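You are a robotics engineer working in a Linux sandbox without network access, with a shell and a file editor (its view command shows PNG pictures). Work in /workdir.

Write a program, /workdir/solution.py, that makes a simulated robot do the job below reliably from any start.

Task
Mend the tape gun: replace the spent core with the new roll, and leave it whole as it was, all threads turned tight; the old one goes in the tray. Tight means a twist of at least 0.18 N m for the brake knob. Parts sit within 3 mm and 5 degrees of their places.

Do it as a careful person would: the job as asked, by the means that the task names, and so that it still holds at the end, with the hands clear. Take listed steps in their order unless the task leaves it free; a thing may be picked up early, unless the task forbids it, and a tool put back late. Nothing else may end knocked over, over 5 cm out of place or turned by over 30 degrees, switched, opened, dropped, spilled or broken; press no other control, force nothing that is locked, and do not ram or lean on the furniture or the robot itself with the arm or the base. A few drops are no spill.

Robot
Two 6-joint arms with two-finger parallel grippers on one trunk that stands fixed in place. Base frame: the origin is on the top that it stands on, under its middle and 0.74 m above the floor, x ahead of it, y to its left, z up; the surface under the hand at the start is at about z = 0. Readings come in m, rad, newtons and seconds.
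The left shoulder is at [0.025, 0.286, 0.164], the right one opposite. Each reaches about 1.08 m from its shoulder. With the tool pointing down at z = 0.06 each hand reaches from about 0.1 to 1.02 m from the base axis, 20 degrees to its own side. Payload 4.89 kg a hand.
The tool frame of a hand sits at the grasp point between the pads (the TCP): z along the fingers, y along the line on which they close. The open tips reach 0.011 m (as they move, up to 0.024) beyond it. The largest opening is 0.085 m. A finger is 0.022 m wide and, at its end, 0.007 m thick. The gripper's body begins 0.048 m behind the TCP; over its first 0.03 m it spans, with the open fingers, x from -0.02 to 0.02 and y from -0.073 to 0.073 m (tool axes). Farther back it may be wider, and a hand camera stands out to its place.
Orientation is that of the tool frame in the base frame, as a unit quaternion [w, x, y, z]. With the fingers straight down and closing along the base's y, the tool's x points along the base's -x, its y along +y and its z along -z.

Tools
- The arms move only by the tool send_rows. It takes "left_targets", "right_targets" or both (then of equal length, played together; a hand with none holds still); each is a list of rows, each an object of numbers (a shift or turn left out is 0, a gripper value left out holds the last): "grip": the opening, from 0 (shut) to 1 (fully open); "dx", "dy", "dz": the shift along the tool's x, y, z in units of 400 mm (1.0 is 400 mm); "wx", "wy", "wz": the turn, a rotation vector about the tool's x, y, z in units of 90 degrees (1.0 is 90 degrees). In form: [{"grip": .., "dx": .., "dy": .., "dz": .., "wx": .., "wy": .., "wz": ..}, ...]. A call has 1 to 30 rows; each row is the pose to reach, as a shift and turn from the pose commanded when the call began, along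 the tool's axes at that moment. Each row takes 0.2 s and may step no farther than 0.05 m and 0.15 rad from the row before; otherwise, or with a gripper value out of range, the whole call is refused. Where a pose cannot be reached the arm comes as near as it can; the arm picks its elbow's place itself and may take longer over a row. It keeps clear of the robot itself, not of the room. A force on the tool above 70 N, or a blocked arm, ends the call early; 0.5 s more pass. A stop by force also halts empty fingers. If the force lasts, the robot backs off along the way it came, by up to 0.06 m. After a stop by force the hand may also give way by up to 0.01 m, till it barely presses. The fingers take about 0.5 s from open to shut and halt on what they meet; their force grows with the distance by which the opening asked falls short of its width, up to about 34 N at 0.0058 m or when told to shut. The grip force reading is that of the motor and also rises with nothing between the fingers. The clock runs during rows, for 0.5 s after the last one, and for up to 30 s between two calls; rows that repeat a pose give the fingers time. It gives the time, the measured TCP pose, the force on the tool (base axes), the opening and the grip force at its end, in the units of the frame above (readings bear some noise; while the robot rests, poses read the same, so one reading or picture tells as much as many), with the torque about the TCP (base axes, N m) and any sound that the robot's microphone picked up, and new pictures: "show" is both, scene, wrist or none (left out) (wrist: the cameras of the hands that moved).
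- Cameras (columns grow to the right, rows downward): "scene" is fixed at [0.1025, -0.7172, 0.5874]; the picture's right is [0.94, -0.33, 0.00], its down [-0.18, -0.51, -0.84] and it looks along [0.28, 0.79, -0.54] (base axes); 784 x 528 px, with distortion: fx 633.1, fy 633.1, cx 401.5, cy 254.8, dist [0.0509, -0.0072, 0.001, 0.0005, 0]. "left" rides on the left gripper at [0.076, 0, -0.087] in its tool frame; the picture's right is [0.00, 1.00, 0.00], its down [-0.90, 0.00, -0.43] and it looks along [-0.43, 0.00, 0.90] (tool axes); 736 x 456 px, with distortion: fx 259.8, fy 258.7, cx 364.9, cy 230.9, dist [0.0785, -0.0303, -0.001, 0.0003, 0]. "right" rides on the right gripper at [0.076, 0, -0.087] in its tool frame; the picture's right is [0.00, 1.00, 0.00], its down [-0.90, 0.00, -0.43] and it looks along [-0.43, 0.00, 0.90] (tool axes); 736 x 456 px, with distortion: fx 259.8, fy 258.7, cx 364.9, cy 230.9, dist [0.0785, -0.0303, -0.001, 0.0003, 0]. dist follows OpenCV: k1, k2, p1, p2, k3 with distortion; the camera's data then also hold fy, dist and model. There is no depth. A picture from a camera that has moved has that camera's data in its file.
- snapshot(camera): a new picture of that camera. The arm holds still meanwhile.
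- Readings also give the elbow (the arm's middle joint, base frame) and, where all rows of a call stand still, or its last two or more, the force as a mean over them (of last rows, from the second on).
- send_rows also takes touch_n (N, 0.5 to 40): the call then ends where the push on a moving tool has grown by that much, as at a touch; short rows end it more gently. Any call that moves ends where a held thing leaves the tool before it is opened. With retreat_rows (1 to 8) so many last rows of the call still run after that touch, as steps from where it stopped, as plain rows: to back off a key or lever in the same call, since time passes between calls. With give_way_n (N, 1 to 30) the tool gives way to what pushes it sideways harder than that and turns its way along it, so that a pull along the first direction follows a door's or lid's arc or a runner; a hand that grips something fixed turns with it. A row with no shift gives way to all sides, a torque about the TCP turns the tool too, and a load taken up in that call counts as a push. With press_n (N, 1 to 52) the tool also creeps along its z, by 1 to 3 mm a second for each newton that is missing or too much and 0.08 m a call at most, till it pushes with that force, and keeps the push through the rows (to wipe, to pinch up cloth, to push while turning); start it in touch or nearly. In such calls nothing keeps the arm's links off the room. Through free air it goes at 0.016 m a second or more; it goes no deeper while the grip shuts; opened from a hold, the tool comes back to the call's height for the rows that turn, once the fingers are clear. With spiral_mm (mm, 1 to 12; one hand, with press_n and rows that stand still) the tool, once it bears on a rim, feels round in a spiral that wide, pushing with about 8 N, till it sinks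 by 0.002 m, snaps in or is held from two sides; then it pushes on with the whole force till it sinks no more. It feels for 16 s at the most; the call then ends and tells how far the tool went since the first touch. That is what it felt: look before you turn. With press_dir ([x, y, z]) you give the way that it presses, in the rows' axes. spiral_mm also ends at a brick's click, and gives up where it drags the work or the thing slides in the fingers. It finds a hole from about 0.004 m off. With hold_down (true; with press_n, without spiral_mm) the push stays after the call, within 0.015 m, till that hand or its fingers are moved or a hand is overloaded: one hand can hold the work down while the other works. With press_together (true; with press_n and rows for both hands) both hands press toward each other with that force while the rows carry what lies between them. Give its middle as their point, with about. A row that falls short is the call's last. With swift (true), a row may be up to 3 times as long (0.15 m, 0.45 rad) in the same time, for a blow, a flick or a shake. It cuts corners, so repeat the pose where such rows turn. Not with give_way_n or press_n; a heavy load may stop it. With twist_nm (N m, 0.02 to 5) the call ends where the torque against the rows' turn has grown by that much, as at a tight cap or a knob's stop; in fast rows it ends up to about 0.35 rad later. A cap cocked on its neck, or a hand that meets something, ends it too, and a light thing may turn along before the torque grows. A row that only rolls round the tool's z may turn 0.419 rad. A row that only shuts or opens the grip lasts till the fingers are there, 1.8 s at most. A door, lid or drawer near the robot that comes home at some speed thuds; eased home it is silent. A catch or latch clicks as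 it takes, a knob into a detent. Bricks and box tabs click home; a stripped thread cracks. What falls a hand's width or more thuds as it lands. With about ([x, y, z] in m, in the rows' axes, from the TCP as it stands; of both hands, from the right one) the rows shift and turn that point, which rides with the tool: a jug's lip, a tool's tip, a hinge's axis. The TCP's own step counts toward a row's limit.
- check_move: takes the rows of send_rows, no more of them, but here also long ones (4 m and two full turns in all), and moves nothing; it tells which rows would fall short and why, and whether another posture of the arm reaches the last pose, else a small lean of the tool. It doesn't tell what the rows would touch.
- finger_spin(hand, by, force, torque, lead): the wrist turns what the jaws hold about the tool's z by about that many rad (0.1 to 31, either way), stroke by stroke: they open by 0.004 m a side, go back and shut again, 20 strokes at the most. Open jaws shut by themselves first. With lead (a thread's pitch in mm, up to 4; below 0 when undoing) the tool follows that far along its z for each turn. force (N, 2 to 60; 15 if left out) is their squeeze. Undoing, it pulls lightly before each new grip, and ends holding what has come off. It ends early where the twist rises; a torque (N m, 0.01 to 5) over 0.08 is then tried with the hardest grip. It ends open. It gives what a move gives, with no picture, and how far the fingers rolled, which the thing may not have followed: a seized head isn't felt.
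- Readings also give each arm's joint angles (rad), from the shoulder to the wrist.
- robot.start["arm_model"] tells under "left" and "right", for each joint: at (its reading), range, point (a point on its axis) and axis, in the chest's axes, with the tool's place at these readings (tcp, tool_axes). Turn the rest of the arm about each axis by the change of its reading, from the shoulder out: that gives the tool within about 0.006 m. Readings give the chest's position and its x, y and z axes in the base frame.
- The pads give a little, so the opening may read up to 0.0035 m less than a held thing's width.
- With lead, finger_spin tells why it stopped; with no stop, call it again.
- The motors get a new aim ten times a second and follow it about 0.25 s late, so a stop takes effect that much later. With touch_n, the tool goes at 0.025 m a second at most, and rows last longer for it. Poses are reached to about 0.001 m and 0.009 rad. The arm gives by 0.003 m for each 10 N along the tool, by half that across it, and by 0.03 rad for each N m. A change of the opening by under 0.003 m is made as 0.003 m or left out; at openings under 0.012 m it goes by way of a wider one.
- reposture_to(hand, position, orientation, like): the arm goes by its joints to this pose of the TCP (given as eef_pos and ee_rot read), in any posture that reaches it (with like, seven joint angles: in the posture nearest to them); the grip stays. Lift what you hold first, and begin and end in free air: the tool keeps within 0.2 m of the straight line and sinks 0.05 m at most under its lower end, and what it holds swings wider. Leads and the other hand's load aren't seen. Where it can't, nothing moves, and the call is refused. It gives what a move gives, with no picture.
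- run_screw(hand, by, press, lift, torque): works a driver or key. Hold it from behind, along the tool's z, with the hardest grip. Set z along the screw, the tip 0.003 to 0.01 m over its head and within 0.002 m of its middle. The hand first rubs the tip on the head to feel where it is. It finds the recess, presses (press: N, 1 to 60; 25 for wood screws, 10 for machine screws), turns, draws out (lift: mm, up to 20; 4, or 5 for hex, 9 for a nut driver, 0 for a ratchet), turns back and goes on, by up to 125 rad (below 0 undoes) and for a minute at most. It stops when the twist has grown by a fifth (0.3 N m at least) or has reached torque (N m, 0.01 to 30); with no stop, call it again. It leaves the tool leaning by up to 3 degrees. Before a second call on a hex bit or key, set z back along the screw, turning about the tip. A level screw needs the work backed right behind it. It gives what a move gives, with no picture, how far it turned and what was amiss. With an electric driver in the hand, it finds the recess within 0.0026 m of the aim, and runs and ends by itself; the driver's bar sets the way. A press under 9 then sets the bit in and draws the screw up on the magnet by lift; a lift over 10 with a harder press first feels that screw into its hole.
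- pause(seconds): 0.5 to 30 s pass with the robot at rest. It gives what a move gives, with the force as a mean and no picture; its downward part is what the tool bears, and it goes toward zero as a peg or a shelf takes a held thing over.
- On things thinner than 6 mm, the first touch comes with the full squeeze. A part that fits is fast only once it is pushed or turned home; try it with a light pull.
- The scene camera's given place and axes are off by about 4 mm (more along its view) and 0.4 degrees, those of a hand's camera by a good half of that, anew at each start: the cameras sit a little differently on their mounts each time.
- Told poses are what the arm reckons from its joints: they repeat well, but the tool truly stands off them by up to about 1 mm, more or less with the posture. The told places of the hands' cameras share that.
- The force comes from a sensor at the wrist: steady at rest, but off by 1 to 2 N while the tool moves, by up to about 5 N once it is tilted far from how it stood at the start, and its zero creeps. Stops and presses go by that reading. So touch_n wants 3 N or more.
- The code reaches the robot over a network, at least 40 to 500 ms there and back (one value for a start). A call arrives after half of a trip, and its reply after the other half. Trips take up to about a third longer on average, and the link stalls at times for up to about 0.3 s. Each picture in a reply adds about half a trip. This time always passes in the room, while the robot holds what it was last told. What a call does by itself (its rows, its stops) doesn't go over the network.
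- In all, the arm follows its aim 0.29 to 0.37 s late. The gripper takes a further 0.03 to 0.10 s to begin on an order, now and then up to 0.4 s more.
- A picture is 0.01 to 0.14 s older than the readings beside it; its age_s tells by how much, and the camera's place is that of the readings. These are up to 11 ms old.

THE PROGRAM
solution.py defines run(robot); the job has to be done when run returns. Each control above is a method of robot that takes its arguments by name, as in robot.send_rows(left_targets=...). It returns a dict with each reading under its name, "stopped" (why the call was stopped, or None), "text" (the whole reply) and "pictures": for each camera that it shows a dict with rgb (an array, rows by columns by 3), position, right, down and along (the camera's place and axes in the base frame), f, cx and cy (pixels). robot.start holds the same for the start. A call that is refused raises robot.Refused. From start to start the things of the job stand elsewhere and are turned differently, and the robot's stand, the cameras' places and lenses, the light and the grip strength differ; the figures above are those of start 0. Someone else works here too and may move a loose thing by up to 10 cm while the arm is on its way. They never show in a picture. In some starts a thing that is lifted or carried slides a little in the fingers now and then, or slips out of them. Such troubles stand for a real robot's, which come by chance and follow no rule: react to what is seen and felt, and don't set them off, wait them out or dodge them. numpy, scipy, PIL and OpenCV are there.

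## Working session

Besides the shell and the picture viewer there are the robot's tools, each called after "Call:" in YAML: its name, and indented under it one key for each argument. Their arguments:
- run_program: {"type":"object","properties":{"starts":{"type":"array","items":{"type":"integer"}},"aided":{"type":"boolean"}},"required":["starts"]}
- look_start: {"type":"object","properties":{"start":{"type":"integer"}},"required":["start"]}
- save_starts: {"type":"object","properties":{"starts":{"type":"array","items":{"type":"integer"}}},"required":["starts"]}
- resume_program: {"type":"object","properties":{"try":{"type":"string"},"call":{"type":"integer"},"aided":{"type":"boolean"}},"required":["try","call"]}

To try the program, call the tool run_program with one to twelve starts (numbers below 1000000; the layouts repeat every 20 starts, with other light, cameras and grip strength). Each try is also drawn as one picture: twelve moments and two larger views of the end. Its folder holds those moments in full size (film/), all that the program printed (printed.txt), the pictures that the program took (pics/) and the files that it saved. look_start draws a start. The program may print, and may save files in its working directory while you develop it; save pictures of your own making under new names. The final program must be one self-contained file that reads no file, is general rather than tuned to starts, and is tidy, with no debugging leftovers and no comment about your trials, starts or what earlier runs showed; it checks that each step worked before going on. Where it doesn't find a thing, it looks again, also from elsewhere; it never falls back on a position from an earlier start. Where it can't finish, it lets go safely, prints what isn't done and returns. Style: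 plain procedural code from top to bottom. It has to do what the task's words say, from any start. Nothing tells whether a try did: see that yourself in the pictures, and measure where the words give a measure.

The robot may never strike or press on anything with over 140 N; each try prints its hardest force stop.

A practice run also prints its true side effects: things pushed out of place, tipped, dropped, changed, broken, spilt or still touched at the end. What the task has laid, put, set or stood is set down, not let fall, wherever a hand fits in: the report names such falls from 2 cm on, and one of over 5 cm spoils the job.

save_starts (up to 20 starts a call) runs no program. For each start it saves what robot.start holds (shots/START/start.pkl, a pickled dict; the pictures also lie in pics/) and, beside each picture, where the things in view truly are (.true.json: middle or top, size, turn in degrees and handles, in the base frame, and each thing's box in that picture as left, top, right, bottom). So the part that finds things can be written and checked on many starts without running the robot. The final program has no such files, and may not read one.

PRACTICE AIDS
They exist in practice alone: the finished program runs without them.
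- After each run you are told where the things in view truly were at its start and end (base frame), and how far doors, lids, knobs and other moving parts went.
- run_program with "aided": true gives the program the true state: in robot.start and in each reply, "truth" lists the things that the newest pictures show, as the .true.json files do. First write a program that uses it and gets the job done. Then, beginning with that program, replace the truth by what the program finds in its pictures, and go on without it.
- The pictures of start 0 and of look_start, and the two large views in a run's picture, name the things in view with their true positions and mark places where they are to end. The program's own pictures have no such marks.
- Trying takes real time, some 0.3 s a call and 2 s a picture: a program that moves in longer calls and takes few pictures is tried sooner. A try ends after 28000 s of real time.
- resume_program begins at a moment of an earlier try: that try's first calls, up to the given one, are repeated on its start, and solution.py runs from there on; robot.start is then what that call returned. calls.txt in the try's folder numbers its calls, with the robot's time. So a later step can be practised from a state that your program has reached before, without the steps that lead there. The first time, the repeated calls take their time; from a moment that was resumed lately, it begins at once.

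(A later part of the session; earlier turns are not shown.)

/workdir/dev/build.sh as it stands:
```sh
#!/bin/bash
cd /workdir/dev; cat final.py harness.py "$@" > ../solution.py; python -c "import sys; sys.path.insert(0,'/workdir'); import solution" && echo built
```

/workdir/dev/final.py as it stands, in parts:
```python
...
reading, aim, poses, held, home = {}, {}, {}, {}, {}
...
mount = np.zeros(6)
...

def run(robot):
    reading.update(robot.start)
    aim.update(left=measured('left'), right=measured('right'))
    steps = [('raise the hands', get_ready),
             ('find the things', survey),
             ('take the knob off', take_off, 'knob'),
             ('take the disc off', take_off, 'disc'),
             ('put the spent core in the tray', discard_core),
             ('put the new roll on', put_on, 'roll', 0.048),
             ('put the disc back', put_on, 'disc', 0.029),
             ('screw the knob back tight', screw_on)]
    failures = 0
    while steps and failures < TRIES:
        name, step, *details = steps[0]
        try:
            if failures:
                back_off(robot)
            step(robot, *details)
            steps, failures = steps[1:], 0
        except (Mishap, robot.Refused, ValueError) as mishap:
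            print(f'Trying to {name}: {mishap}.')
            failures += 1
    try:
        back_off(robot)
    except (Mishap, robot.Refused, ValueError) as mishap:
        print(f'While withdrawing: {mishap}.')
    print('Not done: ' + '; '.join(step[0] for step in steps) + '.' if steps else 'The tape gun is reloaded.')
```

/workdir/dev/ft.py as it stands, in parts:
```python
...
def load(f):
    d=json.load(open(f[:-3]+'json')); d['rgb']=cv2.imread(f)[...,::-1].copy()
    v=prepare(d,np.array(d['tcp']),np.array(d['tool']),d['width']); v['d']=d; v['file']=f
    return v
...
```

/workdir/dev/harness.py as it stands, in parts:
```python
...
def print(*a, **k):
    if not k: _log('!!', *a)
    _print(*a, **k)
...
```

```bash
cd /workdir/dev; cat > mkres.py <<'E'
"""usage: mkres.py run_dir vNNN first_step_index 'pre code'  -> x8.py"""
import sys, json, glob
d=json.load(open(f'{sys.argv[1]}/{sys.argv[2]}.json'))
first=None
for f in sorted(glob.glob(f'{sys.argv[1]}/v*.json')):
    p=json.load(open(f))['poses']
    if 'knob' in p: first=p['gun']; break
src=open('final.py').read()
run=src[src.index('def run(robot):'):]
run=run.replace('def run(robot):','def _run2(robot):').replace("    failures = 0\n    while","    steps = [('pre', _pre)] * (not _DONE) + steps[%s:]\n    failures = 0\n    while"%sys.argv[3],1)
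pre='\n'.join('    '+l for l in sys.argv[4].split('\n'))
open('x8.py','w').write(f'''

_DONE = []
def _pre(robot):
    if _DONE: return
    _DONE.append(1)
    mount[:] = {d['mount']}
    poses.update({{k: (np.array(v[0]), np.array(v[1])) for k, v in {d['poses']}.items()}})
    home['gun'] = tuple(np.array(x) for x in {first})
{pre}
{run}
_run = _run2
''')
E
python3 mkres.py ../runs/032_start513 v029 5 "held.update(part='roll', middle=np.array([0, 0.048, 0.03]), turn=tool_pose()[1].T)
slip_on(robot, 'roll', 0.048)"; ./build.sh x8.py; python3 - <<'E'
import glob,re,numpy as np,json
from scipy.spatial.transform import Rotation as R
ds=[]
for f in sorted(glob.glob('/workdir/runs/0[123]*/log.txt')):
    fs=sorted(glob.glob(f[:-7]+'v*.json'))
    for j in fs:
        p=json.load(open(j)).get('poses',{})
        if 'knob' in p and p['knob'][0][2]<0.025:
            h=np.array(p['gun'][0])+np.array(p['gun'][1])@[-0.0149,0.165,0.04]
            ds.append(round(float(np.linalg.norm((np.array(p['knob'][0])-h)[:2])),3)); break
print(sorted(ds))
E
```

```text
built
[0.189, 0.19, 0.193, 0.218, 0.219, 0.22, 0.22, 0.22, 0.22, 0.223, 0.223, 0.224, 0.224, 0.224, 0.224, 0.224, 0.224, 0.225, 0.225, 0.227, 0.227, 0.228, 0.229, 0.229, 0.231, 0.233, 0.233, 0.233, 0.234, 0.234, 0.234, 0.234, 0.234, 0.234, 0.234, 0.234, 0.234, 0.234, 0.235, 0.235, 0.235, 0.235, 0.235, 0.235, 0.235, 0.236, 0.238, 0.239]
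```

Call:
resume_program:
  try: "032_start513"
  call: 185

```text
start 513: the program ran to its end; ended at 566 s after 171 calls; force stops 0; side effects: none; picture: runs/036_start513/film.png
truly, at the start (base frame, m): new roll middle [0.369, -0.239, 0.033], turned 74.0 degrees; keeper disc middle [0.407, -0.08, 0.071], turned 80.0 degrees; brake knob middle [0.407, -0.08, 0.087], turned 80.0 degrees; spent core middle [0.407, -0.08, 0.04], turned 80.0 degrees; reload scrap top [0.352, 0.19, 0.013], turned -90.0 degrees; leaflet middle [0.603, -0.1, 0.142], turned -90.0 degrees; tray middle [0.352, 0.19, 0.024], turned -90.0 degrees; green tape gun middle [0.335, -0.029, 0.05], turned 80.0 degrees; tape gun kit board middle [0.432, -0.1, 0.005], turned -90.0 degrees
truly, at the end (base frame, m): new roll middle [0.407, -0.079, 0.039], turned 71.0 degrees; keeper disc middle [0.407, -0.079, 0.071], turned 80.0 degrees; brake knob middle [0.407, -0.079, 0.087], turned 145.0 degrees; spent core middle [0.355, 0.191, 0.037], turned 79.0 degrees; reload scrap top [0.352, 0.19, 0.013], turned -90.0 degrees; green tape gun middle [0.334, -0.028, 0.05], turned 81.0 degrees; tape gun kit board middle [0.432, -0.1, 0.005], turned -90.0 degrees; leaflet middle [0.603, -0.1, 0.142], turned -90.0 degrees; tray middle [0.352, 0.19, 0.024], turned -90.0 degrees
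Trying to pre: the roll hangs by the very fingertips.
The tape gun is reloaded.
```

```bash
cd /workdir; head -70 runs/036_start513/log.txt | cut -c1-200; grep -A22 "> start_knob" runs/036_start513/log.txt | cut -c1-200; cd dev; python3 mkres.py ../runs/032_start513 v061 7 "pass"; ./build.sh x8.py; grep -n "v06[01]" ../runs/032_start513/log.txt
```

```text
> slip_on(roll)
 = roomiest(roll) [457.4 -86.6 69.6] [81.0 0.1 -0.2] 0 
 . #2 294s r [417.8 -245.8 190.6] [81.1 0.1 -0.3] F[-0.4 -0.1 -3.0] T[0.00 -0.14 0.00] w22.7  
 . #3 295s r [457.1 -85.5 189.7] [81.0 0.0 -0.4] F[-0.2 -0.5 -3.0] T[0.06 -0.12 0.01] w22.7  
 . #4 297s r [457.5 -85.7 161.7] [81.0 0.0 -0.4] F[-0.2 0.4 -2.2] T[-0.07 -0.11 0.00] w22.7  
 . #5 snap v001
 = search() roll [411.4 -68.4 116.8] h81.1 t8.8 q0.28  
 = search() roll [417.3 -78.7 114.1] h81.3 t14.7 q0.81  
!! Trying to pre: the roll hangs by the very fingertips.
> back_off()
 = free_spot() [370.1 -248.9 9.0] 
 > set_down()
  = roomiest(roll) [420.8 -258.4 68.7] [81.0 3.3 14.0] 0 
  . #7 299s r [457.3 -86.0 211.6] [81.0 0.1 -0.3] F[-0.2 0.0 -3.4] T[0.00 -0.10 0.00] w22.7  
  . #8 301s r [420.6 -257.8 212.1] [81.1 3.5 14.0] F[-0.1 0.8 -2.8] T[-0.11 -0.11 0.06] w22.7  
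  . #9 303s r [421.2 -257.5 120.4] [81.1 3.4 13.9] F[0.3 0.3 -2.5] T[-0.05 -0.06 0.07] w22.7  
  . #10 305s r [420.9 -257.4 77.0] [80.9 3.5 14.0] F[-0.3 0.0 -2.6] T[0.01 -0.14 0.06] w22.7 {'touch_n': 4} 
  . #11 307s r [421.3 -257.5 68.7] [80.9 3.5 14.0] F[-0.1 0.4 -2.5] T[-0.05 -0.12 0.07] w22.7 {'touch_n': 4} stopped in row 6 (right hand): TOUCH; the commanded pose now lies on the row's line, as far
  . #12 308s r [421.3 -257.5 68.8] [81.1 3.5 14.0] F[-0.3 0.5 -0.1] T[-0.04 -0.03 0.07] w34.6  
  . #13 309s r [421.2 -257.6 103.8] [81.1 3.4 13.9] F[-0.3 0.3 -1.1] T[-0.02 0.00 0.05] w34.6  
 . #14 310s r [421.2 -257.6 103.7] [81.1 3.4 13.9] F[-0.1 0.3 -1.0] T[-0.01 0.03 0.05] w46.4  
 . #15 312s r [420.5 -257.6 219.8] [80.9 3.5 14.0] F[0.0 0.7 -1.2] T[-0.06 0.06 0.06] w46.4  
> put_on(roll)
 > confirm(roll)
  . #16 314s r [370.4 -248.2 135.8] [79.9 -0.2 -0.1] F[-0.1 0.3 -0.1] T[-0.04 0.02 0.02] w68.5  
  . #17 snap v002
  . #18 316s r [370.4 -248.2 135.6] [-0.2 -0.2 0.1] F[0.1 0.4 0.0] T[-0.05 0.04 0.02] w68.5  
  . #19 snap v003
  = near() roll [371.0 -248.8 33.0] h81.3 t0.1 q0.90 
  = near() roll [370.0 -249.6 38.0] h81.3 t0.1 q0.59 
  = near() roll [372.7 -247.4 28.0] h81.3 t0.1 q0.61 
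  = measure(roll) [371.0 -248.8 33.0] h81.3 t0.1 q0.90  
 > lay_out(roll)
 . #20 318s r [410.2 -78.5 134.6] [-0.1 -0.3 0.1] F[-0.5 -0.1 -0.5] T[0.02 -0.06 -0.01] w68.5  
 . #21 snap v004
 . #22 320s r [410.2 -78.6 134.5] [79.8 -0.1 -0.1] F[-0.2 0.2 -0.4] T[-0.02 -0.02 0.00] w68.5  
 . #23 snap v005
 = search() gun with knob [409.5 -79.5 0.0] h80.8 t0.0 q0.34  
 = search() gun with disc [410.1 -79.5 0.0] h80.8 t0.0 q0.42  
 = search() gun with core [410.8 -79.1 -0.0] h80.8 t0.0 q0.37  
 = search() gun bare [410.3 -78.9 -0.0] h81.0 t0.0 q0.64  
 = stands_at(gun) True [410.3 -78.9 -0.0] h81.0 t0.0 
 > pick(roll)
  = roomiest(roll) [418.4 -256.3 63.0] [81.0 -0.0 0.0] 0.0 
  . #25 323s r [418.1 -256.4 134.6] [80.8 -0.1 0.1] F[-0.3 0.7 -0.3] T[-0.10 0.00 0.00] w34.6  
  . #26 324s r [418.3 -256.4 98.4] [80.8 -0.1 0.2] F[-0.2 0.6 0.2] T[-0.08 -0.01 0.03] w34.6  
  . #27 snap v006
  = near() roll [371.2 -248.5 33.0] h-0.0 t0.0 q0.85 
  . #28 326s r [418.3 -256.4 98.5] [80.8 -0.1 0.2] F[-0.2 0.7 0.1] T[-0.09 -0.01 0.02] w34.6  
  . #29 327s r [418.6 -255.5 97.5] [81.3 -0.1 0.2] F[-0.7 -0.1 0.4] T[0.03 -0.08 0.01] w34.6  
  . #30 329s r [418.8 -255.8 62.7] [81.3 -0.1 0.2] F[-0.3 0.1 -0.2] T[0.00 -0.03 0.01] w34.6 {'touch_n': 5} 
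  . #31 330s r [418.7 -255.8 62.8] [81.3 -0.1 0.2] F[-1.3 0.2 3.0] T[-0.05 0.25 0.03] w20.5  
 > slip_on(roll)
  = roomiest(roll) [457.7 -86.4 69.2] [81.0 0.0 -0.0] 0 
  . #33 333s r [418.0 -256.0 189.9] [81.3 -0.2 -0.1] F[0.0 -0.1 -3.2] T[0.00 -0.10 0.00] w20.5  
  . #34 335s r [457.0 -85.8 189.7] [81.3 -0.1 -0.1] F[-0.1 -0.4 -2.8] T[0.05 -0.12 0.01] w20.5  
  . #35 336s r [457.2 -85.7 161.5] [81.3 -0.1 -0.1] F[-0.5 0.0 -1.9] T[-0.02 -0.17 0.01] w20.5  
  . #36 snap v007
  = search() roll [411.3 -78.2 131.9] h81.3 t0.5 q0.79  
  = has_slid() False expected [409.8 -78.5 131.7] h0.3 t0.1 
  . #37 338s r [457.4 -85.4 124.9] [81.3 -0.1 -0.1] F[0.1 -0.4 -2.3] T[0.04 -0.08 0.01] w20.5  
  . #38 339s r [457.9 -86.9 125.5] [80.8 0.0 -0.0] F[-0.2 0.7 -2.5] T[-0.12 -0.10 0.02] w20.5  
  . #39 342s r [458.2 -86.6 69.3] [80.8 0.0 -0.0] F[-0.2 0.2 -2.4] T[-0.02 -0.09 0.00] w20.5 {'touch_n': 5} stopped in row 2 (right hand): TOUCH; the commanded pose now lies on the row's line, as far 
  . #40 343s r [458.2 -86.6 69.3] [80.8 0.0 -0.0] F[-0.3 0.3 -0.1] T[-0.02 -0.03 0.01] w32.0  
  . #41 344s r [457.5 -86.8 103.9] [80.8 0.0 -0.0] F[0.0 0.3 -0.8] T[-0.05 0.02 0.01] w32.0  
 > confirm(roll)
  . #42 345s r [457.6 -87.0 134.6] [80.8 0.0 -0.0] F[-0.3 0.0 -0.6] T[0.00 -0.03 0.00] w32.0  
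  . #43 346s r [410.2 -79.8 134.7] [80.2 0.0 -0.0] F[0.3 0.0 -0.4] T[0.00 0.06 0.01] w67.8  
  . #44 snap v008
  . #45 349s r [410.3 -79.8 134.5] [-0.1 -0.1 -0.1] F[0.3 0.1 -0.5] T[0.00 0.06 0.00] w67.8  
 > start_knob()
  > lay_out(knob)
  . #81 394s l [246.3 51.6 219.6] [11.9 0.1 -0.2] F[-0.1 0.9 -0.6] T[-0.13 0.00 0.00] w64.3  
  . #82 396s l [227.1 -72.4 119.9] [12.0 2.5 -11.6] F[0.3 1.2 -0.5] T[-0.19 0.04 0.00] w64.3  
  . #83 400s l [246.6 -68.3 39.9] [12.0 2.4 -11.5] F[0.8 1.0 0.2] T[-0.17 0.11 0.00] w64.3 {'touch_n': 6} 
  . #84 402s l [246.4 -68.3 40.3] [12.0 2.4 -11.6] F[0.9 0.6 1.9] T[-0.13 0.15 -0.09] w36.8  
  . #85 403s l [242.3 -66.6 40.4] [11.3 2.2 -11.9] F[2.6 0.7 -0.1] T[-0.12 0.03 0.02] w36.8 {'touch_n': 10} 
  . #86 404s r [407.6 -80.1 134.7] [80.0 0.0 0.2] F[0.0 -0.6 -0.3] T[0.08 0.01 0.01] w67.8  
  . #87 snap v020
  . #88 406s r [407.7 -80.3 135.1] [0.3 0.1 -0.2] F[-0.2 -0.2 -0.5] T[0.02 -0.01 0.01] w67.8  
  . #89 snap v021
  = search() gun with knob [408.0 -79.0 0.0] h80.6 t0.0 q0.57  
  = search() gun with disc [407.9 -78.9 0.0] h80.6 t0.0 q0.67  
  = search() gun with core [402.3 -79.2 0.0] h77.9 t0.0 q0.22  
  = search() gun bare [408.6 -78.0 0.0] h80.9 t0.0 q0.30  
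  = stands_at(gun) True [407.9 -78.9 0.0] h80.6 t0.0 
  > pick(knob)
   = roomiest(knob) [458.2 -169.8 37.0] [80.6 -0.0 0.0] 0.0 
   . #91 410s r [458.4 -169.6 134.5] [81.0 0.2 0.1] F[-0.5 0.7 -0.5] T[-0.09 -0.03 0.02] w46.7  
   . #92 412s r [458.4 -169.6 71.7] [80.9 0.2 0.1] F[-0.4 0.4 0.0] T[-0.08 -0.04 0.01] w46.7  
   . #93 snap v022
   = near() knob [458.4 -169.6 18.0] h-0.0 t0.0 q0.89 
   . #94 413s r [458.3 -169.6 71.9] [80.9 0.2 0.1] F[-0.4 0.3 0.1] T[-0.06 -0.03 0.00] w46.7  
built
499:  . #312 snap v060
501:  . #314 snap v061
```

Call:
resume_program:
  try: "032_start513"
  call: 314

```text
start 513: the program ran to its end; ended at 676 s after 97 calls; force stops 0; side effects: none; picture: runs/037_start513/film.png
truly, at the start (base frame, m): new roll middle [0.369, -0.239, 0.033], turned 74.0 degrees; keeper disc middle [0.407, -0.08, 0.071], turned 80.0 degrees; brake knob middle [0.407, -0.08, 0.087], turned 80.0 degrees; spent core middle [0.407, -0.08, 0.04], turned 80.0 degrees; reload scrap top [0.352, 0.19, 0.013], turned -90.0 degrees; leaflet middle [0.603, -0.1, 0.142], turned -90.0 degrees; tray middle [0.352, 0.19, 0.024], turned -90.0 degrees; green tape gun middle [0.335, -0.029, 0.05], turned 80.0 degrees; tape gun kit board middle [0.432, -0.1, 0.005], turned -90.0 degrees
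truly, at the end (base frame, m): new roll middle [0.407, -0.079, 0.039], turned 40.0 degrees; keeper disc middle [0.407, -0.079, 0.071], turned 45.0 degrees; brake knob middle [0.407, -0.079, 0.087], turned 130.0 degrees; spent core middle [0.355, 0.191, 0.037], turned 79.0 degrees; reload scrap top [0.352, 0.19, 0.013], turned -90.0 degrees; green tape gun middle [0.334, -0.028, 0.05], turned 81.0 degrees; tape gun kit board middle [0.432, -0.1, 0.005], turned -90.0 degrees; leaflet middle [0.603, -0.1, 0.142], turned -90.0 degrees; tray middle [0.352, 0.19, 0.024], turned -90.0 degrees
The tape gun is reloaded.
```

```bash
cd /workdir; grep -A22 "> start_knob" runs/037_start513/log.txt | cut -c1-200; cd dev; python3 mkres.py ../runs/032_start513 v064 7 "raise Mishap('test')"; ./build.sh x8.py
```

```text
 > start_knob()
  > lay_out(knob)
  . #5 496s l [282.7 29.7 220.3] [46.5 0.4 0.0] F[0.3 0.6 -0.5] T[-0.08 0.04 -0.01] w64.3  
  . #6 498s l [269.5 -104.6 119.6] [46.7 8.9 -8.1] F[0.8 0.7 0.0] T[-0.12 0.11 0.03] w64.3  
  . #7 502s l [283.7 -89.9 39.8] [46.7 8.9 -8.1] F[1.1 0.2 -0.1] T[-0.05 0.16 0.05] w64.3 {'touch_n': 6} 
  . #8 504s l [283.6 -90.0 40.2] [46.7 8.9 -8.1] F[1.4 0.5 0.2] T[-0.25 -0.02 -0.03] w36.8  
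  . #9 508s l [242.1 -66.4 40.4] [11.4 2.2 -11.7] F[1.8 0.3 -0.5] T[-0.36 0.01 -0.05] w36.8 {'touch_n': 10} 
  . #10 510s r [408.4 -79.9 135.1] [79.9 0.2 0.1] F[0.1 -0.8 -0.5] T[0.13 0.03 0.00] w67.5  
  . #11 snap v003
  . #12 512s r [408.5 -80.2 135.1] [0.0 0.5 -0.1] F[-0.1 0.0 -0.3] T[0.01 0.02 0.01] w67.5  
  . #13 snap v004
  = search() gun with knob [408.8 -78.5 -0.0] h80.6 t0.0 q0.57  
  = search() gun with disc [408.8 -78.3 -0.0] h80.7 t0.0 q0.69  
  = search() gun with core [403.1 -78.9 0.0] h78.0 t0.0 q0.22  
  = search() gun bare [409.9 -77.0 0.0] h81.2 t0.0 q0.29  
  = stands_at(gun) True [408.8 -78.3 -0.0] h80.7 t0.0 
  > pick(knob)
   = roomiest(knob) [458.2 -170.0 37.0] [80.7 -0.0 0.0] 0.0 
   . #15 516s r [458.9 -171.3 134.4] [80.9 0.5 0.1] F[-0.9 0.9 -0.5] T[-0.12 -0.11 0.00] w46.7  
   . #16 517s r [458.7 -170.7 71.6] [80.9 0.5 0.1] F[0.0 0.1 0.2] T[-0.02 0.01 0.02] w46.7  
   . #17 snap v005
   = near() knob [458.3 -169.5 18.0] h0.0 t0.0 q0.87 
   . #18 518s r [458.6 -170.7 71.7] [80.9 0.5 0.1] F[0.0 0.2 0.3] T[-0.03 0.02 0.00] w46.7  
built
```

Call:
resume_program:
  try: "032_start513"
  call: 325

```text
start 513: the program ran to its end; ended at 716 s after 113 calls; force stops 0; side effects: none; picture: runs/038_start513/film.png
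truly, at the start (base frame, m): new roll middle [0.369, -0.239, 0.033], turned 74.0 degrees; keeper disc middle [0.407, -0.08, 0.071], turned 80.0 degrees; brake knob middle [0.407, -0.08, 0.087], turned 80.0 degrees; spent core middle [0.407, -0.08, 0.04], turned 80.0 degrees; reload scrap top [0.352, 0.19, 0.013], turned -90.0 degrees; leaflet middle [0.603, -0.1, 0.142], turned -90.0 degrees; tray middle [0.352, 0.19, 0.024], turned -90.0 degrees; green tape gun middle [0.335, -0.029, 0.05], turned 80.0 degrees; tape gun kit board middle [0.432, -0.1, 0.005], turned -90.0 degrees
truly, at the end (base frame, m): new roll middle [0.407, -0.078, 0.04], turned 41.0 degrees; keeper disc middle [0.407, -0.079, 0.071], turned 45.0 degrees; brake knob middle [0.406, -0.078, 0.087], turned 75.0 degrees; spent core middle [0.355, 0.191, 0.037], turned 79.0 degrees; reload scrap top [0.352, 0.19, 0.013], turned -90.0 degrees; green tape gun middle [0.334, -0.028, 0.05], turned 81.0 degrees; tape gun kit board middle [0.432, -0.1, 0.005], turned -90.0 degrees; leaflet middle [0.603, -0.1, 0.142], turned -90.0 degrees; tray middle [0.352, 0.19, 0.024], turned -90.0 degrees
Trying to pre: test.
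Trying to pre: the left hand did not get through.
Trying to pre: the right hand did not get through.
The tape gun is reloaded.
```

```bash
cd /workdir; head -14 runs/038_start513/log.txt | cut -c1-260; for d in runs/032_* runs/03[678]_*; do echo "== $d"; grep -E "twist_nm|rolled" $d/log.txt | tail -3 | sed -E 's/F\[[^]]*\]//; s/\{[^}]*\}//' | cut -c1-250; done
```

```text
!! Trying to pre: test.
> back_off()
 . #1 510s r [427.4 -4.4 135.2] [19.8 0.0 -0.1] F[-0.4 -0.6 -0.7] T[0.08 -0.04 0.00] w79.7  
 . #2 511s r [427.4 -4.4 135.2] [19.8 0.0 -0.1] F[-0.4 -0.3 -0.6] T[0.04 -0.04 0.01] w79.7  right hand out of reach, approached as far as the arm can: row 1 (row 1: the arm would meet the other arm; short by 0.028 m and 0.0 rad)
 . #3 512s l [286.4 -89.8 39.8] [46.3 8.6 -8.5] F[0.8 0.4 0.2] T[-0.08 0.12 0.03] w64.3  
 . #4 513s l [275.9 -89.4 100.3] [46.3 8.6 -8.7] F[0.5 0.5 -0.6] T[-0.06 0.06 0.01] w64.3  left hand out of reach, approached as far as the arm can: row 3 (row 3: the arm would meet the other arm; short by 0.029 m and 0.0 rad)
!! Trying to pre: the left hand did not get through.
> back_off()
 . #5 514s r [427.4 -4.4 135.2] [19.8 0.0 -0.1] F[-0.5 -0.4 -0.7] T[0.07 -0.05 0.00] w85.1  
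 . #6 516s r [427.8 -4.2 202.2] [19.8 0.0 -0.1] F[0.0 0.2 -0.8] T[-0.02 0.02 0.00] w85.1  right hand out of reach, approached as far as the arm can: row 3 (row 3: the arm would meet the other arm; short by 0.018 m and 0.0 rad)
 . #7 517s l [276.0 -89.5 100.2] [46.3 8.6 -8.5] F[0.6 0.4 -0.3] T[-0.06 0.08 0.02] w64.3  
 . #8 518s l [255.9 -89.5 160.2] [46.3 8.5 -8.6] F[0.6 0.3 0.1] T[-0.06 0.10 0.03] w64.3  
 . #9 523s l [358.6 620.6 341.6] [-0.0 0.1 0.2] F[0.4 -0.1 -0.2] T[0.01 0.04 0.01] w64.3  
!! Trying to pre: the right hand did not get through.
== runs/032_start504
 . #299 555s r [407.6 22.2 107.0] [-105.0 0.3 0.2]  T[-0.13 0.09 0.03] w29.6  
 . #306 569s r [407.3 22.5 105.8] [39.2 0.2 0.1]  T[-0.24 0.09 -0.16] w29.6  stopped in row 10 (right hand): the torque grew by the amount asked; the commanded pose is now the measured one
 . #309 587s r [407.5 22.4 106.0] [113.4 -0.1 -0.1]  T[-0.12 0.09 0.00] w44.7  fingers rolled: 0.454 | strokes: 2 | stopped: the twist at the wrist rose to the torque asked for
== runs/032_start505
 . #308 597s r [411.7 20.6 108.0] [-105.1 0.2 -0.0]  T[-0.18 0.01 0.05] w29.2  
 . #315 613s r [412.2 21.2 107.0] [-68.7 0.1 0.1]  T[-0.10 0.02 -0.15] w28.8  stopped in row 15 (right hand): the torque grew by the amount asked; the commanded pose is now the measured one
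 . #318 635s r [412.1 21.0 106.2] [108.8 -0.1 -0.1]  T[-0.14 0.09 0.00] w44.0  fingers rolled: 0.716 | strokes: 2 | stopped: the twist at the wrist rose to the torque asked for
== runs/032_start506
 . #301 590s r [410.0 20.9 108.0] [-105.2 0.2 -0.0]  T[0.09 0.05 0.04] w28.4  
 . #307 604s r [410.2 20.3 106.9] [-15.1 -0.0 -0.1]  T[0.19 -0.03 -0.09] w28.4  stopped in row 12 (right hand): the torque grew by the amount asked; the commanded pose is now the measured one
 . #310 624s r [410.0 20.5 105.8] [102.6 0.1 -0.1]  T[0.03 0.01 0.00] w44.3  fingers rolled: 0.716 | strokes: 2 | stopped: the twist at the wrist rose to the torque asked for
== runs/032_start507
 . #307 450s r [407.3 22.1 107.0] [-105.1 -0.1 0.1]  T[0.02 0.05 0.03] w28.5  
 . #314 462s r [408.5 22.5 107.1] [45.8 0.1 -0.2]  T[-0.07 -0.08 -0.09] w28.5  stopped in row 9 (right hand): the torque grew by the amount asked; the commanded pose is now the measured one
 . #317 482s r [407.9 21.7 106.2] [67.2 0.0 -0.3]  T[-0.03 -0.01 0.00] w43.7  fingers rolled: 1.169 | strokes: 2 | stopped: the twist at the wrist rose to the torque asked for
== runs/032_start508
 . #332 528s r [410.1 -25.5 107.7] [-104.9 0.0 -0.0]  T[-0.09 0.05 0.03] w29.5  
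 . #339 540s r [410.4 -26.3 106.1] [-5.3 0.1 0.1]  T[-0.24 0.14 -0.13] w28.4  stopped in row 12 (right hand): the torque grew by the amount asked; the commanded pose is now the measured one
 . #342 559s r [410.6 -26.6 106.1] [103.0 -0.0 -0.0]  T[-0.10 0.04 -0.01] w43.6  fingers rolled: 0.436 | strokes: 2 | stopped: the twist at the wrist rose to the torque asked for
== runs/032_start509
 . #302 509s r [407.2 -76.7 106.6] [-105.1 -0.1 0.1]  T[-0.04 0.23 0.07] w28.8  
 . #309 522s r [408.1 -77.1 106.7] [6.7 -0.1 -0.2]  T[0.15 0.14 -0.05] w28.5  stopped in row 11 (right hand): the torque grew by the amount asked; the commanded pose is now the measured one
 . #312 543s r [407.4 -76.1 106.4] [85.1 -0.1 -0.1]  T[0.05 0.09 0.04] w43.5  fingers rolled: 0.75 | strokes: 2 | stopped: the twist at the wrist rose to the torque asked for
== runs/032_start510
 . #304 517s r [409.5 22.0 108.1] [-105.3 0.3 -0.0]  T[0.01 -0.25 0.02] w28.9  
 . #311 530s r [409.1 22.1 107.2] [24.4 -0.0 0.2]  T[-0.11 -0.07 -0.09] w28.3  stopped in row 10 (right hand): the torque grew by the amount asked; the commanded pose is now the measured one
 . #315 551s r [408.7 22.1 106.0] [106.0 0.1 -0.1]  T[0.06 -0.02 0.01] w44.8  fingers rolled: 0.838 | strokes: 2 | stopped: the twist at the wrist rose to the torque asked for
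== runs/032_start511
 . #308 604s r [408.8 19.7 108.0] [-105.0 -0.1 0.1]  T[0.09 0.12 -0.01] w28.9  
 . #314 616s r [408.5 20.1 107.8] [154.0 0.1 -0.2]  T[0.08 0.03 -0.15] w28.9  stopped in row 4 (right hand): the torque grew by the amount asked; the commanded pose is now the measured one
 . #317 637s r [408.6 20.5 106.1] [88.1 -0.1 -0.1]  T[0.07 0.03 -0.04] w44.8  fingers rolled: 0.89 | strokes: 2 | stopped: the twist at the wrist rose to the torque asked for
== runs/032_start512
 . #297 473s r [406.0 123.8 106.6] [-105.0 0.1 -0.1]  T[0.18 0.00 0.07] w29.2  
 . #303 483s r [406.4 124.9 106.8] [44.6 0.0 -0.1]  T[-0.14 0.05 -0.10] w28.9  stopped in row 9 (right hand): the torque grew by the amount asked; the commanded pose is now the measured one
 . #307 502s r [406.0 124.2 105.7] [88.1 -0.3 0.2]  T[-0.06 0.03 0.02] w44.4  fingers rolled: 0.122 | strokes: 2 | stopped: the twist at the wrist rose to the torque asked for
== runs/032_start513
== runs/032_start514
 . #301 483s r [410.5 -28.5 107.9] [-105.4 0.1 0.1]  T[-0.23 -0.13 0.01] w28.3  
 . #308 496s r [410.3 -28.3 107.1] [-2.4 -0.2 0.2]  T[-0.08 -0.20 -0.16] w28.3  stopped in row 12 (right hand): the torque grew by the amount asked; the commanded pose is now the measured one
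 . #311 514s r [410.6 -28.4 106.4] [103.6 0.1 0.1]  T[-0.13 -0.11 -0.02] w43.7  fingers rolled: 0.454 | strokes: 2 | stopped: the twist at the wrist rose to the torque asked for
== runs/032_start515
 . #332 521s r [409.4 69.6 107.5] [-104.8 0.1 0.1]  T[0.02 0.17 0.01] w29.6  
 . #339 533s r [409.3 69.9 105.9] [-28.8 0.0 0.1]  T[-0.02 0.06 -0.17] w28.5  stopped in row 13 (right hand): the torque grew by the amount asked; the commanded pose is now the measured one
 . #342 553s r [409.2 70.1 106.0] [117.5 -0.2 0.3]  T[0.08 0.05 0.00] w44.1  fingers rolled: 0.436 | strokes: 2 | stopped: the twist at the wrist rose to the torque asked for
== runs/036_start513
 . #149 515s r [407.2 -78.5 107.5] [-104.8 -0.0 -0.2]  T[-0.11 -0.16 0.03] w28.8  
 . #156 528s r [406.9 -78.1 107.0] [-72.4 -0.1 0.1]  T[0.00 0.03 -0.13] w28.8  stopped in row 15 (right hand): the torque grew by the amount asked; the commanded pose is now the measured one
 . #160 550s r [406.8 -79.2 105.4] [74.0 0.0 0.2]  T[-0.05 -0.03 -0.01] w43.5  fingers rolled: 0.314 | strokes: 2 | stopped: the twist at the wrist rose to the torque asked for
== runs/037_start513
 . #75 623s r [408.1 -78.3 107.4] [-104.8 0.4 -0.3]  T[0.01 -0.10 0.02] w28.8  
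 . #82 637s r [407.9 -77.5 107.0] [-80.4 0.3 -0.2]  T[0.15 -0.05 -0.13] w28.8  stopped in row 15 (right hand): the torque grew by the amount asked; the commanded pose is now the measured one
 . #86 660s r [408.5 -77.3 105.5] [57.8 -0.2 -0.1]  T[-0.01 -0.06 0.01] w43.5  fingers rolled: 0.611 | strokes: 2 | stopped: the twist at the wrist rose to the torque asked for
== runs/038_start513
 . #93 675s r [406.9 -77.9 106.9] [-105.0 0.0 -0.0]  T[-0.16 -0.17 0.01] w29.1  
 . #99 684s r [407.1 -78.8 106.7] [135.7 0.2 -0.2]  T[-0.20 -0.12 -0.12] w28.8  stopped in row 5 (right hand): the torque grew by the amount asked; the commanded pose is now the measured one
 . #102 700s r [406.8 -78.4 106.2] [76.4 -0.0 -0.2]  T[-0.01 -0.02 0.01] w43.5  fingers rolled: 0.314 | strokes: 2 | stopped: the twist at the wrist rose to the torque asked for
```

```bash
cd /workdir; dev/build.sh
```

```text
built
```

Call:
run_program:
  starts: [613,616,617,618,619,600,601,602,603,604,605,606]

```text
start 613: the program ran to its end; ended at 667 s after 355 calls; force stops 0; side effects: none; picture: runs/039_start613/film.png
truly, at the start (base frame, m): new roll middle [0.369, -0.239, 0.033], turned 74.0 degrees; keeper disc middle [0.407, -0.08, 0.071], turned 80.0 degrees; brake knob middle [0.407, -0.08, 0.087], turned 80.0 degrees; spent core middle [0.407, -0.08, 0.04], turned 80.0 degrees; reload scrap top [0.352, 0.19, 0.013], turned -90.0 degrees; leaflet middle [0.603, -0.1, 0.142], turned -90.0 degrees; tray middle [0.352, 0.19, 0.024], turned -90.0 degrees; green tape gun middle [0.335, -0.029, 0.05], turned 80.0 degrees; tape gun kit board middle [0.432, -0.1, 0.005], turned -90.0 degrees
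truly, at the end (base frame, m): new roll middle [0.407, -0.08, 0.04], turned 73.0 degrees; keeper disc middle [0.407, -0.08, 0.071], turned 75.0 degrees; brake knob middle [0.406, -0.079, 0.087], turned -147.0 degrees; spent core middle [0.351, 0.189, 0.037], turned 82.0 degrees; reload scrap top [0.352, 0.19, 0.013], turned -90.0 degrees; green tape gun middle [0.334, -0.029, 0.05], turned 81.0 degrees; tape gun kit board middle [0.432, -0.1, 0.005], turned -90.0 degrees; leaflet middle [0.603, -0.1, 0.142], turned -90.0 degrees; tray middle [0.352, 0.19, 0.024], turned -90.0 degrees
Trying to put the new roll on: the roll hangs by the very fingertips.
The tape gun is reloaded.

start 616: the program ran to its end; ended at 581 s after 323 calls; force stops 0; side effects: none; picture: runs/039_start616/film.png
truly, at the start (base frame, m): new roll middle [0.39, -0.146, 0.033], turned -64.0 degrees; keeper disc middle [0.407, 0.12, 0.071], turned 80.0 degrees; brake knob middle [0.407, 0.12, 0.087], turned 80.0 degrees; spent core middle [0.407, 0.12, 0.04], turned 80.0 degrees; reload scrap top [0.352, 0.39, 0.013], turned -90.0 degrees; leaflet middle [0.603, 0.1, 0.142], turned -90.0 degrees; tray middle [0.352, 0.39, 0.024], turned -90.0 degrees; tape gun kit board middle [0.432, 0.1, 0.005], turned -90.0 degrees; green tape gun middle [0.335, 0.172, 0.05], turned 80.0 degrees
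truly, at the end (base frame, m): new roll middle [0.408, 0.121, 0.039], turned -74.0 degrees; keeper disc middle [0.407, 0.12, 0.071], turned 81.0 degrees; brake knob middle [0.408, 0.121, 0.087], turned 160.0 degrees; spent core middle [0.352, 0.39, 0.037], turned 81.0 degrees; reload scrap top [0.352, 0.39, 0.013], turned -90.0 degrees; green tape gun middle [0.335, 0.171, 0.05], turned 81.0 degrees; tape gun kit board middle [0.432, 0.1, 0.005], turned -90.0 degrees; leaflet middle [0.603, 0.1, 0.142], turned -90.0 degrees; tray middle [0.352, 0.39, 0.024], turned -90.0 degrees
The tape gun is reloaded.

start 617: the program ran to its end; ended at 564 s after 335 calls; force stops 0; side effects: none; picture: runs/039_start617/film.png
truly, at the start (base frame, m): new roll middle [0.286, -0.321, 0.033], turned -41.0 degrees; keeper disc middle [0.407, 0.02, 0.071], turned 80.0 degrees; brake knob middle [0.407, 0.02, 0.087], turned 80.0 degrees; spent core middle [0.407, 0.02, 0.04], turned 80.0 degrees; reload scrap top [0.352, 0.29, 0.013], turned -90.0 degrees; leaflet middle [0.603, 0.0, 0.142], turned -90.0 degrees; tray middle [0.352, 0.29, 0.024], turned -90.0 degrees; green tape gun middle [0.335, 0.071, 0.05], turned 80.0 degrees; tape gun kit board middle [0.432, 0.0, 0.005], turned -90.0 degrees
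truly, at the end (base frame, m): new roll middle [0.407, 0.021, 0.039], turned -43.0 degrees; keeper disc middle [0.407, 0.02, 0.071], turned 80.0 degrees; brake knob middle [0.406, 0.02, 0.087], turned 100.0 degrees; spent core middle [0.353, 0.29, 0.037], turned 81.0 degrees; reload scrap top [0.352, 0.29, 0.013], turned -90.0 degrees; green tape gun middle [0.334, 0.071, 0.05], turned 81.0 degrees; tape gun kit board middle [0.432, 0.0, 0.005], turned -90.0 degrees; leaflet middle [0.603, 0.0, 0.142], turned -90.0 degrees; tray middle [0.352, 0.29, 0.024], turned -90.0 degrees
The tape gun is reloaded.

start 618: the program ran to its end; ended at 602 s after 329 calls; force stops 0; side effects: none; picture: runs/039_start618/film.png
truly, at the start (base frame, m): new roll middle [0.372, -0.28, 0.033], turned -40.0 degrees; keeper disc middle [0.407, -0.08, 0.071], turned 80.0 degrees; brake knob middle [0.407, -0.08, 0.087], turned 80.0 degrees; spent core middle [0.407, -0.08, 0.04], turned 80.0 degrees; reload scrap top [0.352, 0.19, 0.013], turned -90.0 degrees; leaflet middle [0.603, -0.1, 0.142], turned -90.0 degrees; tray middle [0.352, 0.19, 0.024], turned -90.0 degrees; tape gun kit board middle [0.432, -0.1, 0.005], turned -90.0 degrees; green tape gun middle [0.335, -0.029, 0.05], turned 80.0 degrees
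truly, at the end (base frame, m): new roll middle [0.407, -0.08, 0.04], turned -43.0 degrees; keeper disc middle [0.407, -0.08, 0.071], turned 75.0 degrees; brake knob middle [0.407, -0.08, 0.087], turned 99.0 degrees; spent core middle [0.352, 0.19, 0.037], turned 81.0 degrees; reload scrap top [0.352, 0.19, 0.013], turned -90.0 degrees; green tape gun middle [0.335, -0.028, 0.05], turned 80.0 degrees; tape gun kit board middle [0.432, -0.1, 0.005], turned -90.0 degrees; leaflet middle [0.603, -0.1, 0.142], turned -90.0 degrees; tray middle [0.352, 0.19, 0.024], turned -90.0 degrees
The tape gun is reloaded.

start 619: the program ran to its end; ended at 574 s after 369 calls; force stops 0; side effects: none; picture: runs/039_start619/film.png
truly, at the start (base frame, m): new roll middle [0.27, -0.325, 0.033], turned -11.0 degrees; keeper disc middle [0.407, -0.03, 0.071], turned 80.0 degrees; brake knob middle [0.407, -0.03, 0.087], turned 80.0 degrees; spent core middle [0.407, -0.03, 0.04], turned 80.0 degrees; reload scrap top [0.352, 0.24, 0.013], turned -90.0 degrees; leaflet middle [0.603, -0.05, 0.142], turned -90.0 degrees; tray middle [0.352, 0.24, 0.024], turned -90.0 degrees; green tape gun middle [0.335, 0.021, 0.05], turned 80.0 degrees; tape gun kit board middle [0.432, -0.05, 0.005], turned -90.0 degrees
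truly, at the end (base frame, m): new roll middle [0.407, -0.03, 0.039], turned -12.0 degrees; keeper disc middle [0.407, -0.03, 0.071], turned 81.0 degrees; brake knob middle [0.407, -0.029, 0.087], turned -90.0 degrees; spent core middle [0.351, 0.24, 0.037], turned 80.0 degrees; reload scrap top [0.352, 0.24, 0.013], turned -90.0 degrees; green tape gun middle [0.334, 0.021, 0.05], turned 81.0 degrees; tape gun kit board middle [0.432, -0.05, 0.005], turned -90.0 degrees; leaflet middle [0.603, -0.05, 0.142], turned -90.0 degrees; tray middle [0.352, 0.24, 0.024], turned -90.0 degrees
Trying to put the new roll on: the roll is no longer where it was.
The tape gun is reloaded.

start 600: the program ran to its end; ended at 707 s after 334 calls; force stops 0; side effects: none; picture: runs/039_start600/film.png
truly, at the start (base frame, m): new roll middle [0.256, -0.267, 0.033], turned 105.0 degrees; keeper disc middle [0.407, -0.03, 0.071], turned 80.0 degrees; brake knob middle [0.407, -0.03, 0.087], turned 80.0 degrees; spent core middle [0.407, -0.03, 0.04], turned 80.0 degrees; reload scrap top [0.352, 0.24, 0.013], turned -90.0 degrees; leaflet middle [0.603, -0.05, 0.142], turned -90.0 degrees; tray middle [0.352, 0.24, 0.024], turned -90.0 degrees; green tape gun middle [0.335, 0.021, 0.05], turned 80.0 degrees; tape gun kit board middle [0.432, -0.05, 0.005], turned -90.0 degrees
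truly, at the end (base frame, m): new roll middle [0.407, -0.03, 0.039], turned 104.0 degrees; keeper disc middle [0.407, -0.029, 0.071], turned 80.0 degrees; brake knob middle [0.406, -0.03, 0.087], turned 60.0 degrees; spent core middle [0.354, 0.24, 0.037], turned 81.0 degrees; reload scrap top [0.352, 0.24, 0.013], turned -90.0 degrees; green tape gun middle [0.334, 0.021, 0.05], turned 81.0 degrees; tape gun kit board middle [0.432, -0.05, 0.005], turned -90.0 degrees; leaflet middle [0.603, -0.05, 0.142], turned -90.0 degrees; tray middle [0.352, 0.24, 0.024], turned -90.0 degrees
The tape gun is reloaded.

start 601: the program ran to its end; ended at 651 s after 523 calls; force stops 0; side effects: reload body was pushed out of place; picture: runs/039_start601/film.png
truly, at the start (base frame, m): new roll middle [0.399, -0.337, 0.033], turned 24.0 degrees; keeper disc middle [0.407, 0.02, 0.071], turned 80.0 degrees; brake knob middle [0.407, 0.02, 0.087], turned 80.0 degrees; spent core middle [0.407, 0.02, 0.04], turned 80.0 degrees; reload scrap top [0.352, 0.29, 0.013], turned -90.0 degrees; leaflet middle [0.603, 0.0, 0.142], turned -90.0 degrees; tape gun kit board middle [0.432, 0.0, 0.005], turned -90.0 degrees; tray middle [0.352, 0.29, 0.024], turned -90.0 degrees
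truly, at the end (base frame, m): new roll middle [0.254, -0.237, 0.04], turned 22.0 degrees; keeper disc middle [0.254, -0.237, 0.071], turned 98.0 degrees; brake knob middle [0.448, -0.08, 0.018], turned -161.0 degrees; spent core middle [0.354, 0.29, 0.037], turned -47.0 degrees; reload scrap top [0.352, 0.29, 0.013], turned -90.0 degrees; green tape gun middle [0.191, -0.174, 0.05], turned 71.0 degrees; tape gun kit board middle [0.432, 0.0, 0.005], turned -90.0 degrees; leaflet middle [0.637, 0.0, 0.142], turned -88.0 degrees; tray middle [0.352, 0.29, 0.024], turned -90.0 degrees
Trying to put the spent core in the tray: something is in the way of the core.
While putting a part down, something is in the way of the core.
While putting a part down, something is in the way of the core.
While putting a part down, something is in the way of the core.
Trying to put the spent core in the tray: something is in the way of the core.
While putting a part down, something is in the way of the core.
While putting a part down, something is in the way of the core.
While putting a part down, something is in the way of the core.
Trying to screw the knob back tight: the left hand did not get through.
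Trying to screw the knob back tight: the left hand did not get through.
Trying to screw the knob back tight: the left hand did not get through.
Trying to screw the knob back tight: the left hand did not get through.
Trying to screw the knob back tight: the left hand did not get through.
Trying to screw the knob back tight: the left hand did not get through.
Trying to screw the knob back tight: the left hand did not get through.
While withdrawing: the left hand did not get through.
Not done: screw the knob back tight.

start 602: the program ran to its end; ended at 554 s after 323 calls; force stops 0; side effects: none; picture: runs/039_start602/film.png
truly, at the start (base frame, m): new roll middle [0.307, -0.195, 0.033], turned -44.0 degrees; keeper disc middle [0.407, 0.02, 0.071], turned 80.0 degrees; brake knob middle [0.407, 0.02, 0.087], turned 80.0 degrees; spent core middle [0.407, 0.02, 0.04], turned 80.0 degrees; reload scrap top [0.352, 0.29, 0.013], turned -90.0 degrees; leaflet middle [0.603, 0.0, 0.142], turned -90.0 degrees; tray middle [0.352, 0.29, 0.024], turned -90.0 degrees; tape gun kit board middle [0.432, 0.0, 0.005], turned -90.0 degrees
truly, at the end (base frame, m): new roll middle [0.406, 0.021, 0.039], turned -47.0 degrees; keeper disc middle [0.406, 0.021, 0.071], turned 79.0 degrees; brake knob middle [0.407, 0.021, 0.087], turned -135.0 degrees; spent core middle [0.352, 0.291, 0.037], turned 79.0 degrees; reload scrap top [0.352, 0.29, 0.013], turned -90.0 degrees; green tape gun middle [0.334, 0.072, 0.05], turned 80.0 degrees; tape gun kit board middle [0.432, 0.0, 0.005], turned -90.0 degrees; leaflet middle [0.603, 0.0, 0.142], turned -90.0 degrees; tray middle [0.352, 0.29, 0.024], turned -90.0 degrees
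The tape gun is reloaded.

start 603: the program ran to its end; ended at 537 s after 331 calls; force stops 0; side effects: none; picture: runs/039_start603/film.png
truly, at the start (base frame, m): new roll middle [0.283, -0.262, 0.033], turned -110.0 degrees; keeper disc middle [0.407, 0.02, 0.071], turned 80.0 degrees; brake knob middle [0.407, 0.02, 0.087], turned 80.0 degrees; spent core middle [0.407, 0.02, 0.04], turned 80.0 degrees; reload scrap top [0.352, 0.29, 0.013], turned -90.0 degrees; tray middle [0.352, 0.29, 0.024], turned -90.0 degrees; leaflet middle [0.603, 0.0, 0.142], turned -90.0 degrees; green tape gun middle [0.335, 0.071, 0.05], turned 80.0 degrees; tape gun kit board middle [0.432, 0.0, 0.005], turned -90.0 degrees
truly, at the end (base frame, m): new roll middle [0.406, 0.02, 0.04], turned -120.0 degrees; keeper disc middle [0.406, 0.02, 0.071], turned 80.0 degrees; brake knob middle [0.406, 0.02, 0.087], turned 26.0 degrees; spent core middle [0.353, 0.289, 0.037], turned 81.0 degrees; reload scrap top [0.352, 0.29, 0.013], turned -90.0 degrees; green tape gun middle [0.334, 0.071, 0.05], turned 81.0 degrees; tape gun kit board middle [0.432, 0.0, 0.005], turned -90.0 degrees; leaflet middle [0.603, 0.0, 0.142], turned -90.0 degrees; tray middle [0.352, 0.29, 0.024], turned -90.0 degrees
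The tape gun is reloaded.

start 604: the program ran to its end; ended at 517 s after 322 calls; force stops 0; side effects: none; picture: runs/039_start604/film.png
truly, at the start (base frame, m): new roll middle [0.419, -0.304, 0.033], turned -142.0 degrees; keeper disc middle [0.407, 0.02, 0.071], turned 80.0 degrees; brake knob middle [0.407, 0.02, 0.087], turned 80.0 degrees; spent core middle [0.407, 0.02, 0.04], turned 80.0 degrees; reload scrap top [0.352, 0.29, 0.013], turned -90.0 degrees; leaflet middle [0.603, 0.0, 0.142], turned -90.0 degrees; tape gun kit board middle [0.432, 0.0, 0.005], turned -90.0 degrees; tray middle [0.352, 0.29, 0.024], turned -90.0 degrees; green tape gun middle [0.335, 0.071, 0.05], turned 80.0 degrees
truly, at the end (base frame, m): new roll middle [0.407, 0.021, 0.04], turned -142.0 degrees; keeper disc middle [0.407, 0.021, 0.071], turned 81.0 degrees; brake knob middle [0.407, 0.021, 0.087], turned -139.0 degrees; spent core middle [0.352, 0.29, 0.037], turned 80.0 degrees; reload scrap top [0.352, 0.29, 0.013], turned -90.0 degrees; green tape gun middle [0.334, 0.071, 0.05], turned 81.0 degrees; tape gun kit board middle [0.432, 0.0, 0.005], turned -90.0 degrees; leaflet middle [0.603, 0.0, 0.142], turned -90.0 degrees; tray middle [0.352, 0.29, 0.024], turned -90.0 degrees
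The tape gun is reloaded.

start 605: the program ran to its end; ended at 638 s after 328 calls; force stops 0; side effects: none; picture: runs/039_start605/film.png
truly, at the start (base frame, m): new roll middle [0.412, -0.159, 0.033], turned -145.0 degrees; keeper disc middle [0.407, 0.02, 0.071], turned 80.0 degrees; brake knob middle [0.407, 0.02, 0.087], turned 80.0 degrees; spent core middle [0.407, 0.02, 0.04], turned 80.0 degrees; reload scrap top [0.352, 0.29, 0.013], turned -90.0 degrees; leaflet middle [0.603, 0.0, 0.142], turned -90.0 degrees; tape gun kit board middle [0.432, 0.0, 0.005], turned -90.0 degrees; tray middle [0.352, 0.29, 0.024], turned -90.0 degrees; green tape gun middle [0.335, 0.071, 0.05], turned 80.0 degrees
truly, at the end (base frame, m): new roll middle [0.407, 0.02, 0.04], turned -147.0 degrees; keeper disc middle [0.407, 0.02, 0.071], turned 73.0 degrees; brake knob middle [0.407, 0.02, 0.087], turned 139.0 degrees; spent core middle [0.352, 0.29, 0.037], turned 80.0 degrees; reload scrap top [0.352, 0.29, 0.013], turned -90.0 degrees; green tape gun middle [0.334, 0.071, 0.05], turned 80.0 degrees; tape gun kit board middle [0.432, 0.0, 0.005], turned -90.0 degrees; leaflet middle [0.603, 0.0, 0.142], turned -90.0 degrees; tray middle [0.352, 0.29, 0.024], turned -90.0 degrees
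The tape gun is reloaded.

start 606: the program ran to its end; ended at 538 s after 324 calls; force stops 0; side effects: none; picture: runs/039_start606/film.png
truly, at the start (base frame, m): new roll middle [0.391, -0.269, 0.033], turned -81.0 degrees; keeper disc middle [0.407, 0.02, 0.071], turned 80.0 degrees; brake knob middle [0.407, 0.02, 0.087], turned 80.0 degrees; spent core middle [0.407, 0.02, 0.04], turned 80.0 degrees; reload scrap top [0.352, 0.29, 0.013], turned -90.0 degrees; leaflet middle [0.603, 0.0, 0.142], turned -90.0 degrees; tray middle [0.352, 0.29, 0.024], turned -90.0 degrees; tape gun kit board middle [0.432, 0.0, 0.005], turned -90.0 degrees
truly, at the end (base frame, m): new roll middle [0.407, 0.021, 0.039], turned -81.0 degrees; keeper disc middle [0.407, 0.02, 0.071], turned 81.0 degrees; brake knob middle [0.407, 0.021, 0.087], turned -170.0 degrees; spent core middle [0.353, 0.29, 0.037], turned 81.0 degrees; reload scrap top [0.352, 0.29, 0.013], turned -90.0 degrees; green tape gun middle [0.334, 0.072, 0.05], turned 81.0 degrees; tape gun kit board middle [0.432, 0.0, 0.005], turned -90.0 degrees; leaflet middle [0.603, 0.0, 0.142], turned -90.0 degrees; tray middle [0.352, 0.29, 0.024], turned -90.0 degrees
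The tape gun is reloaded.
```

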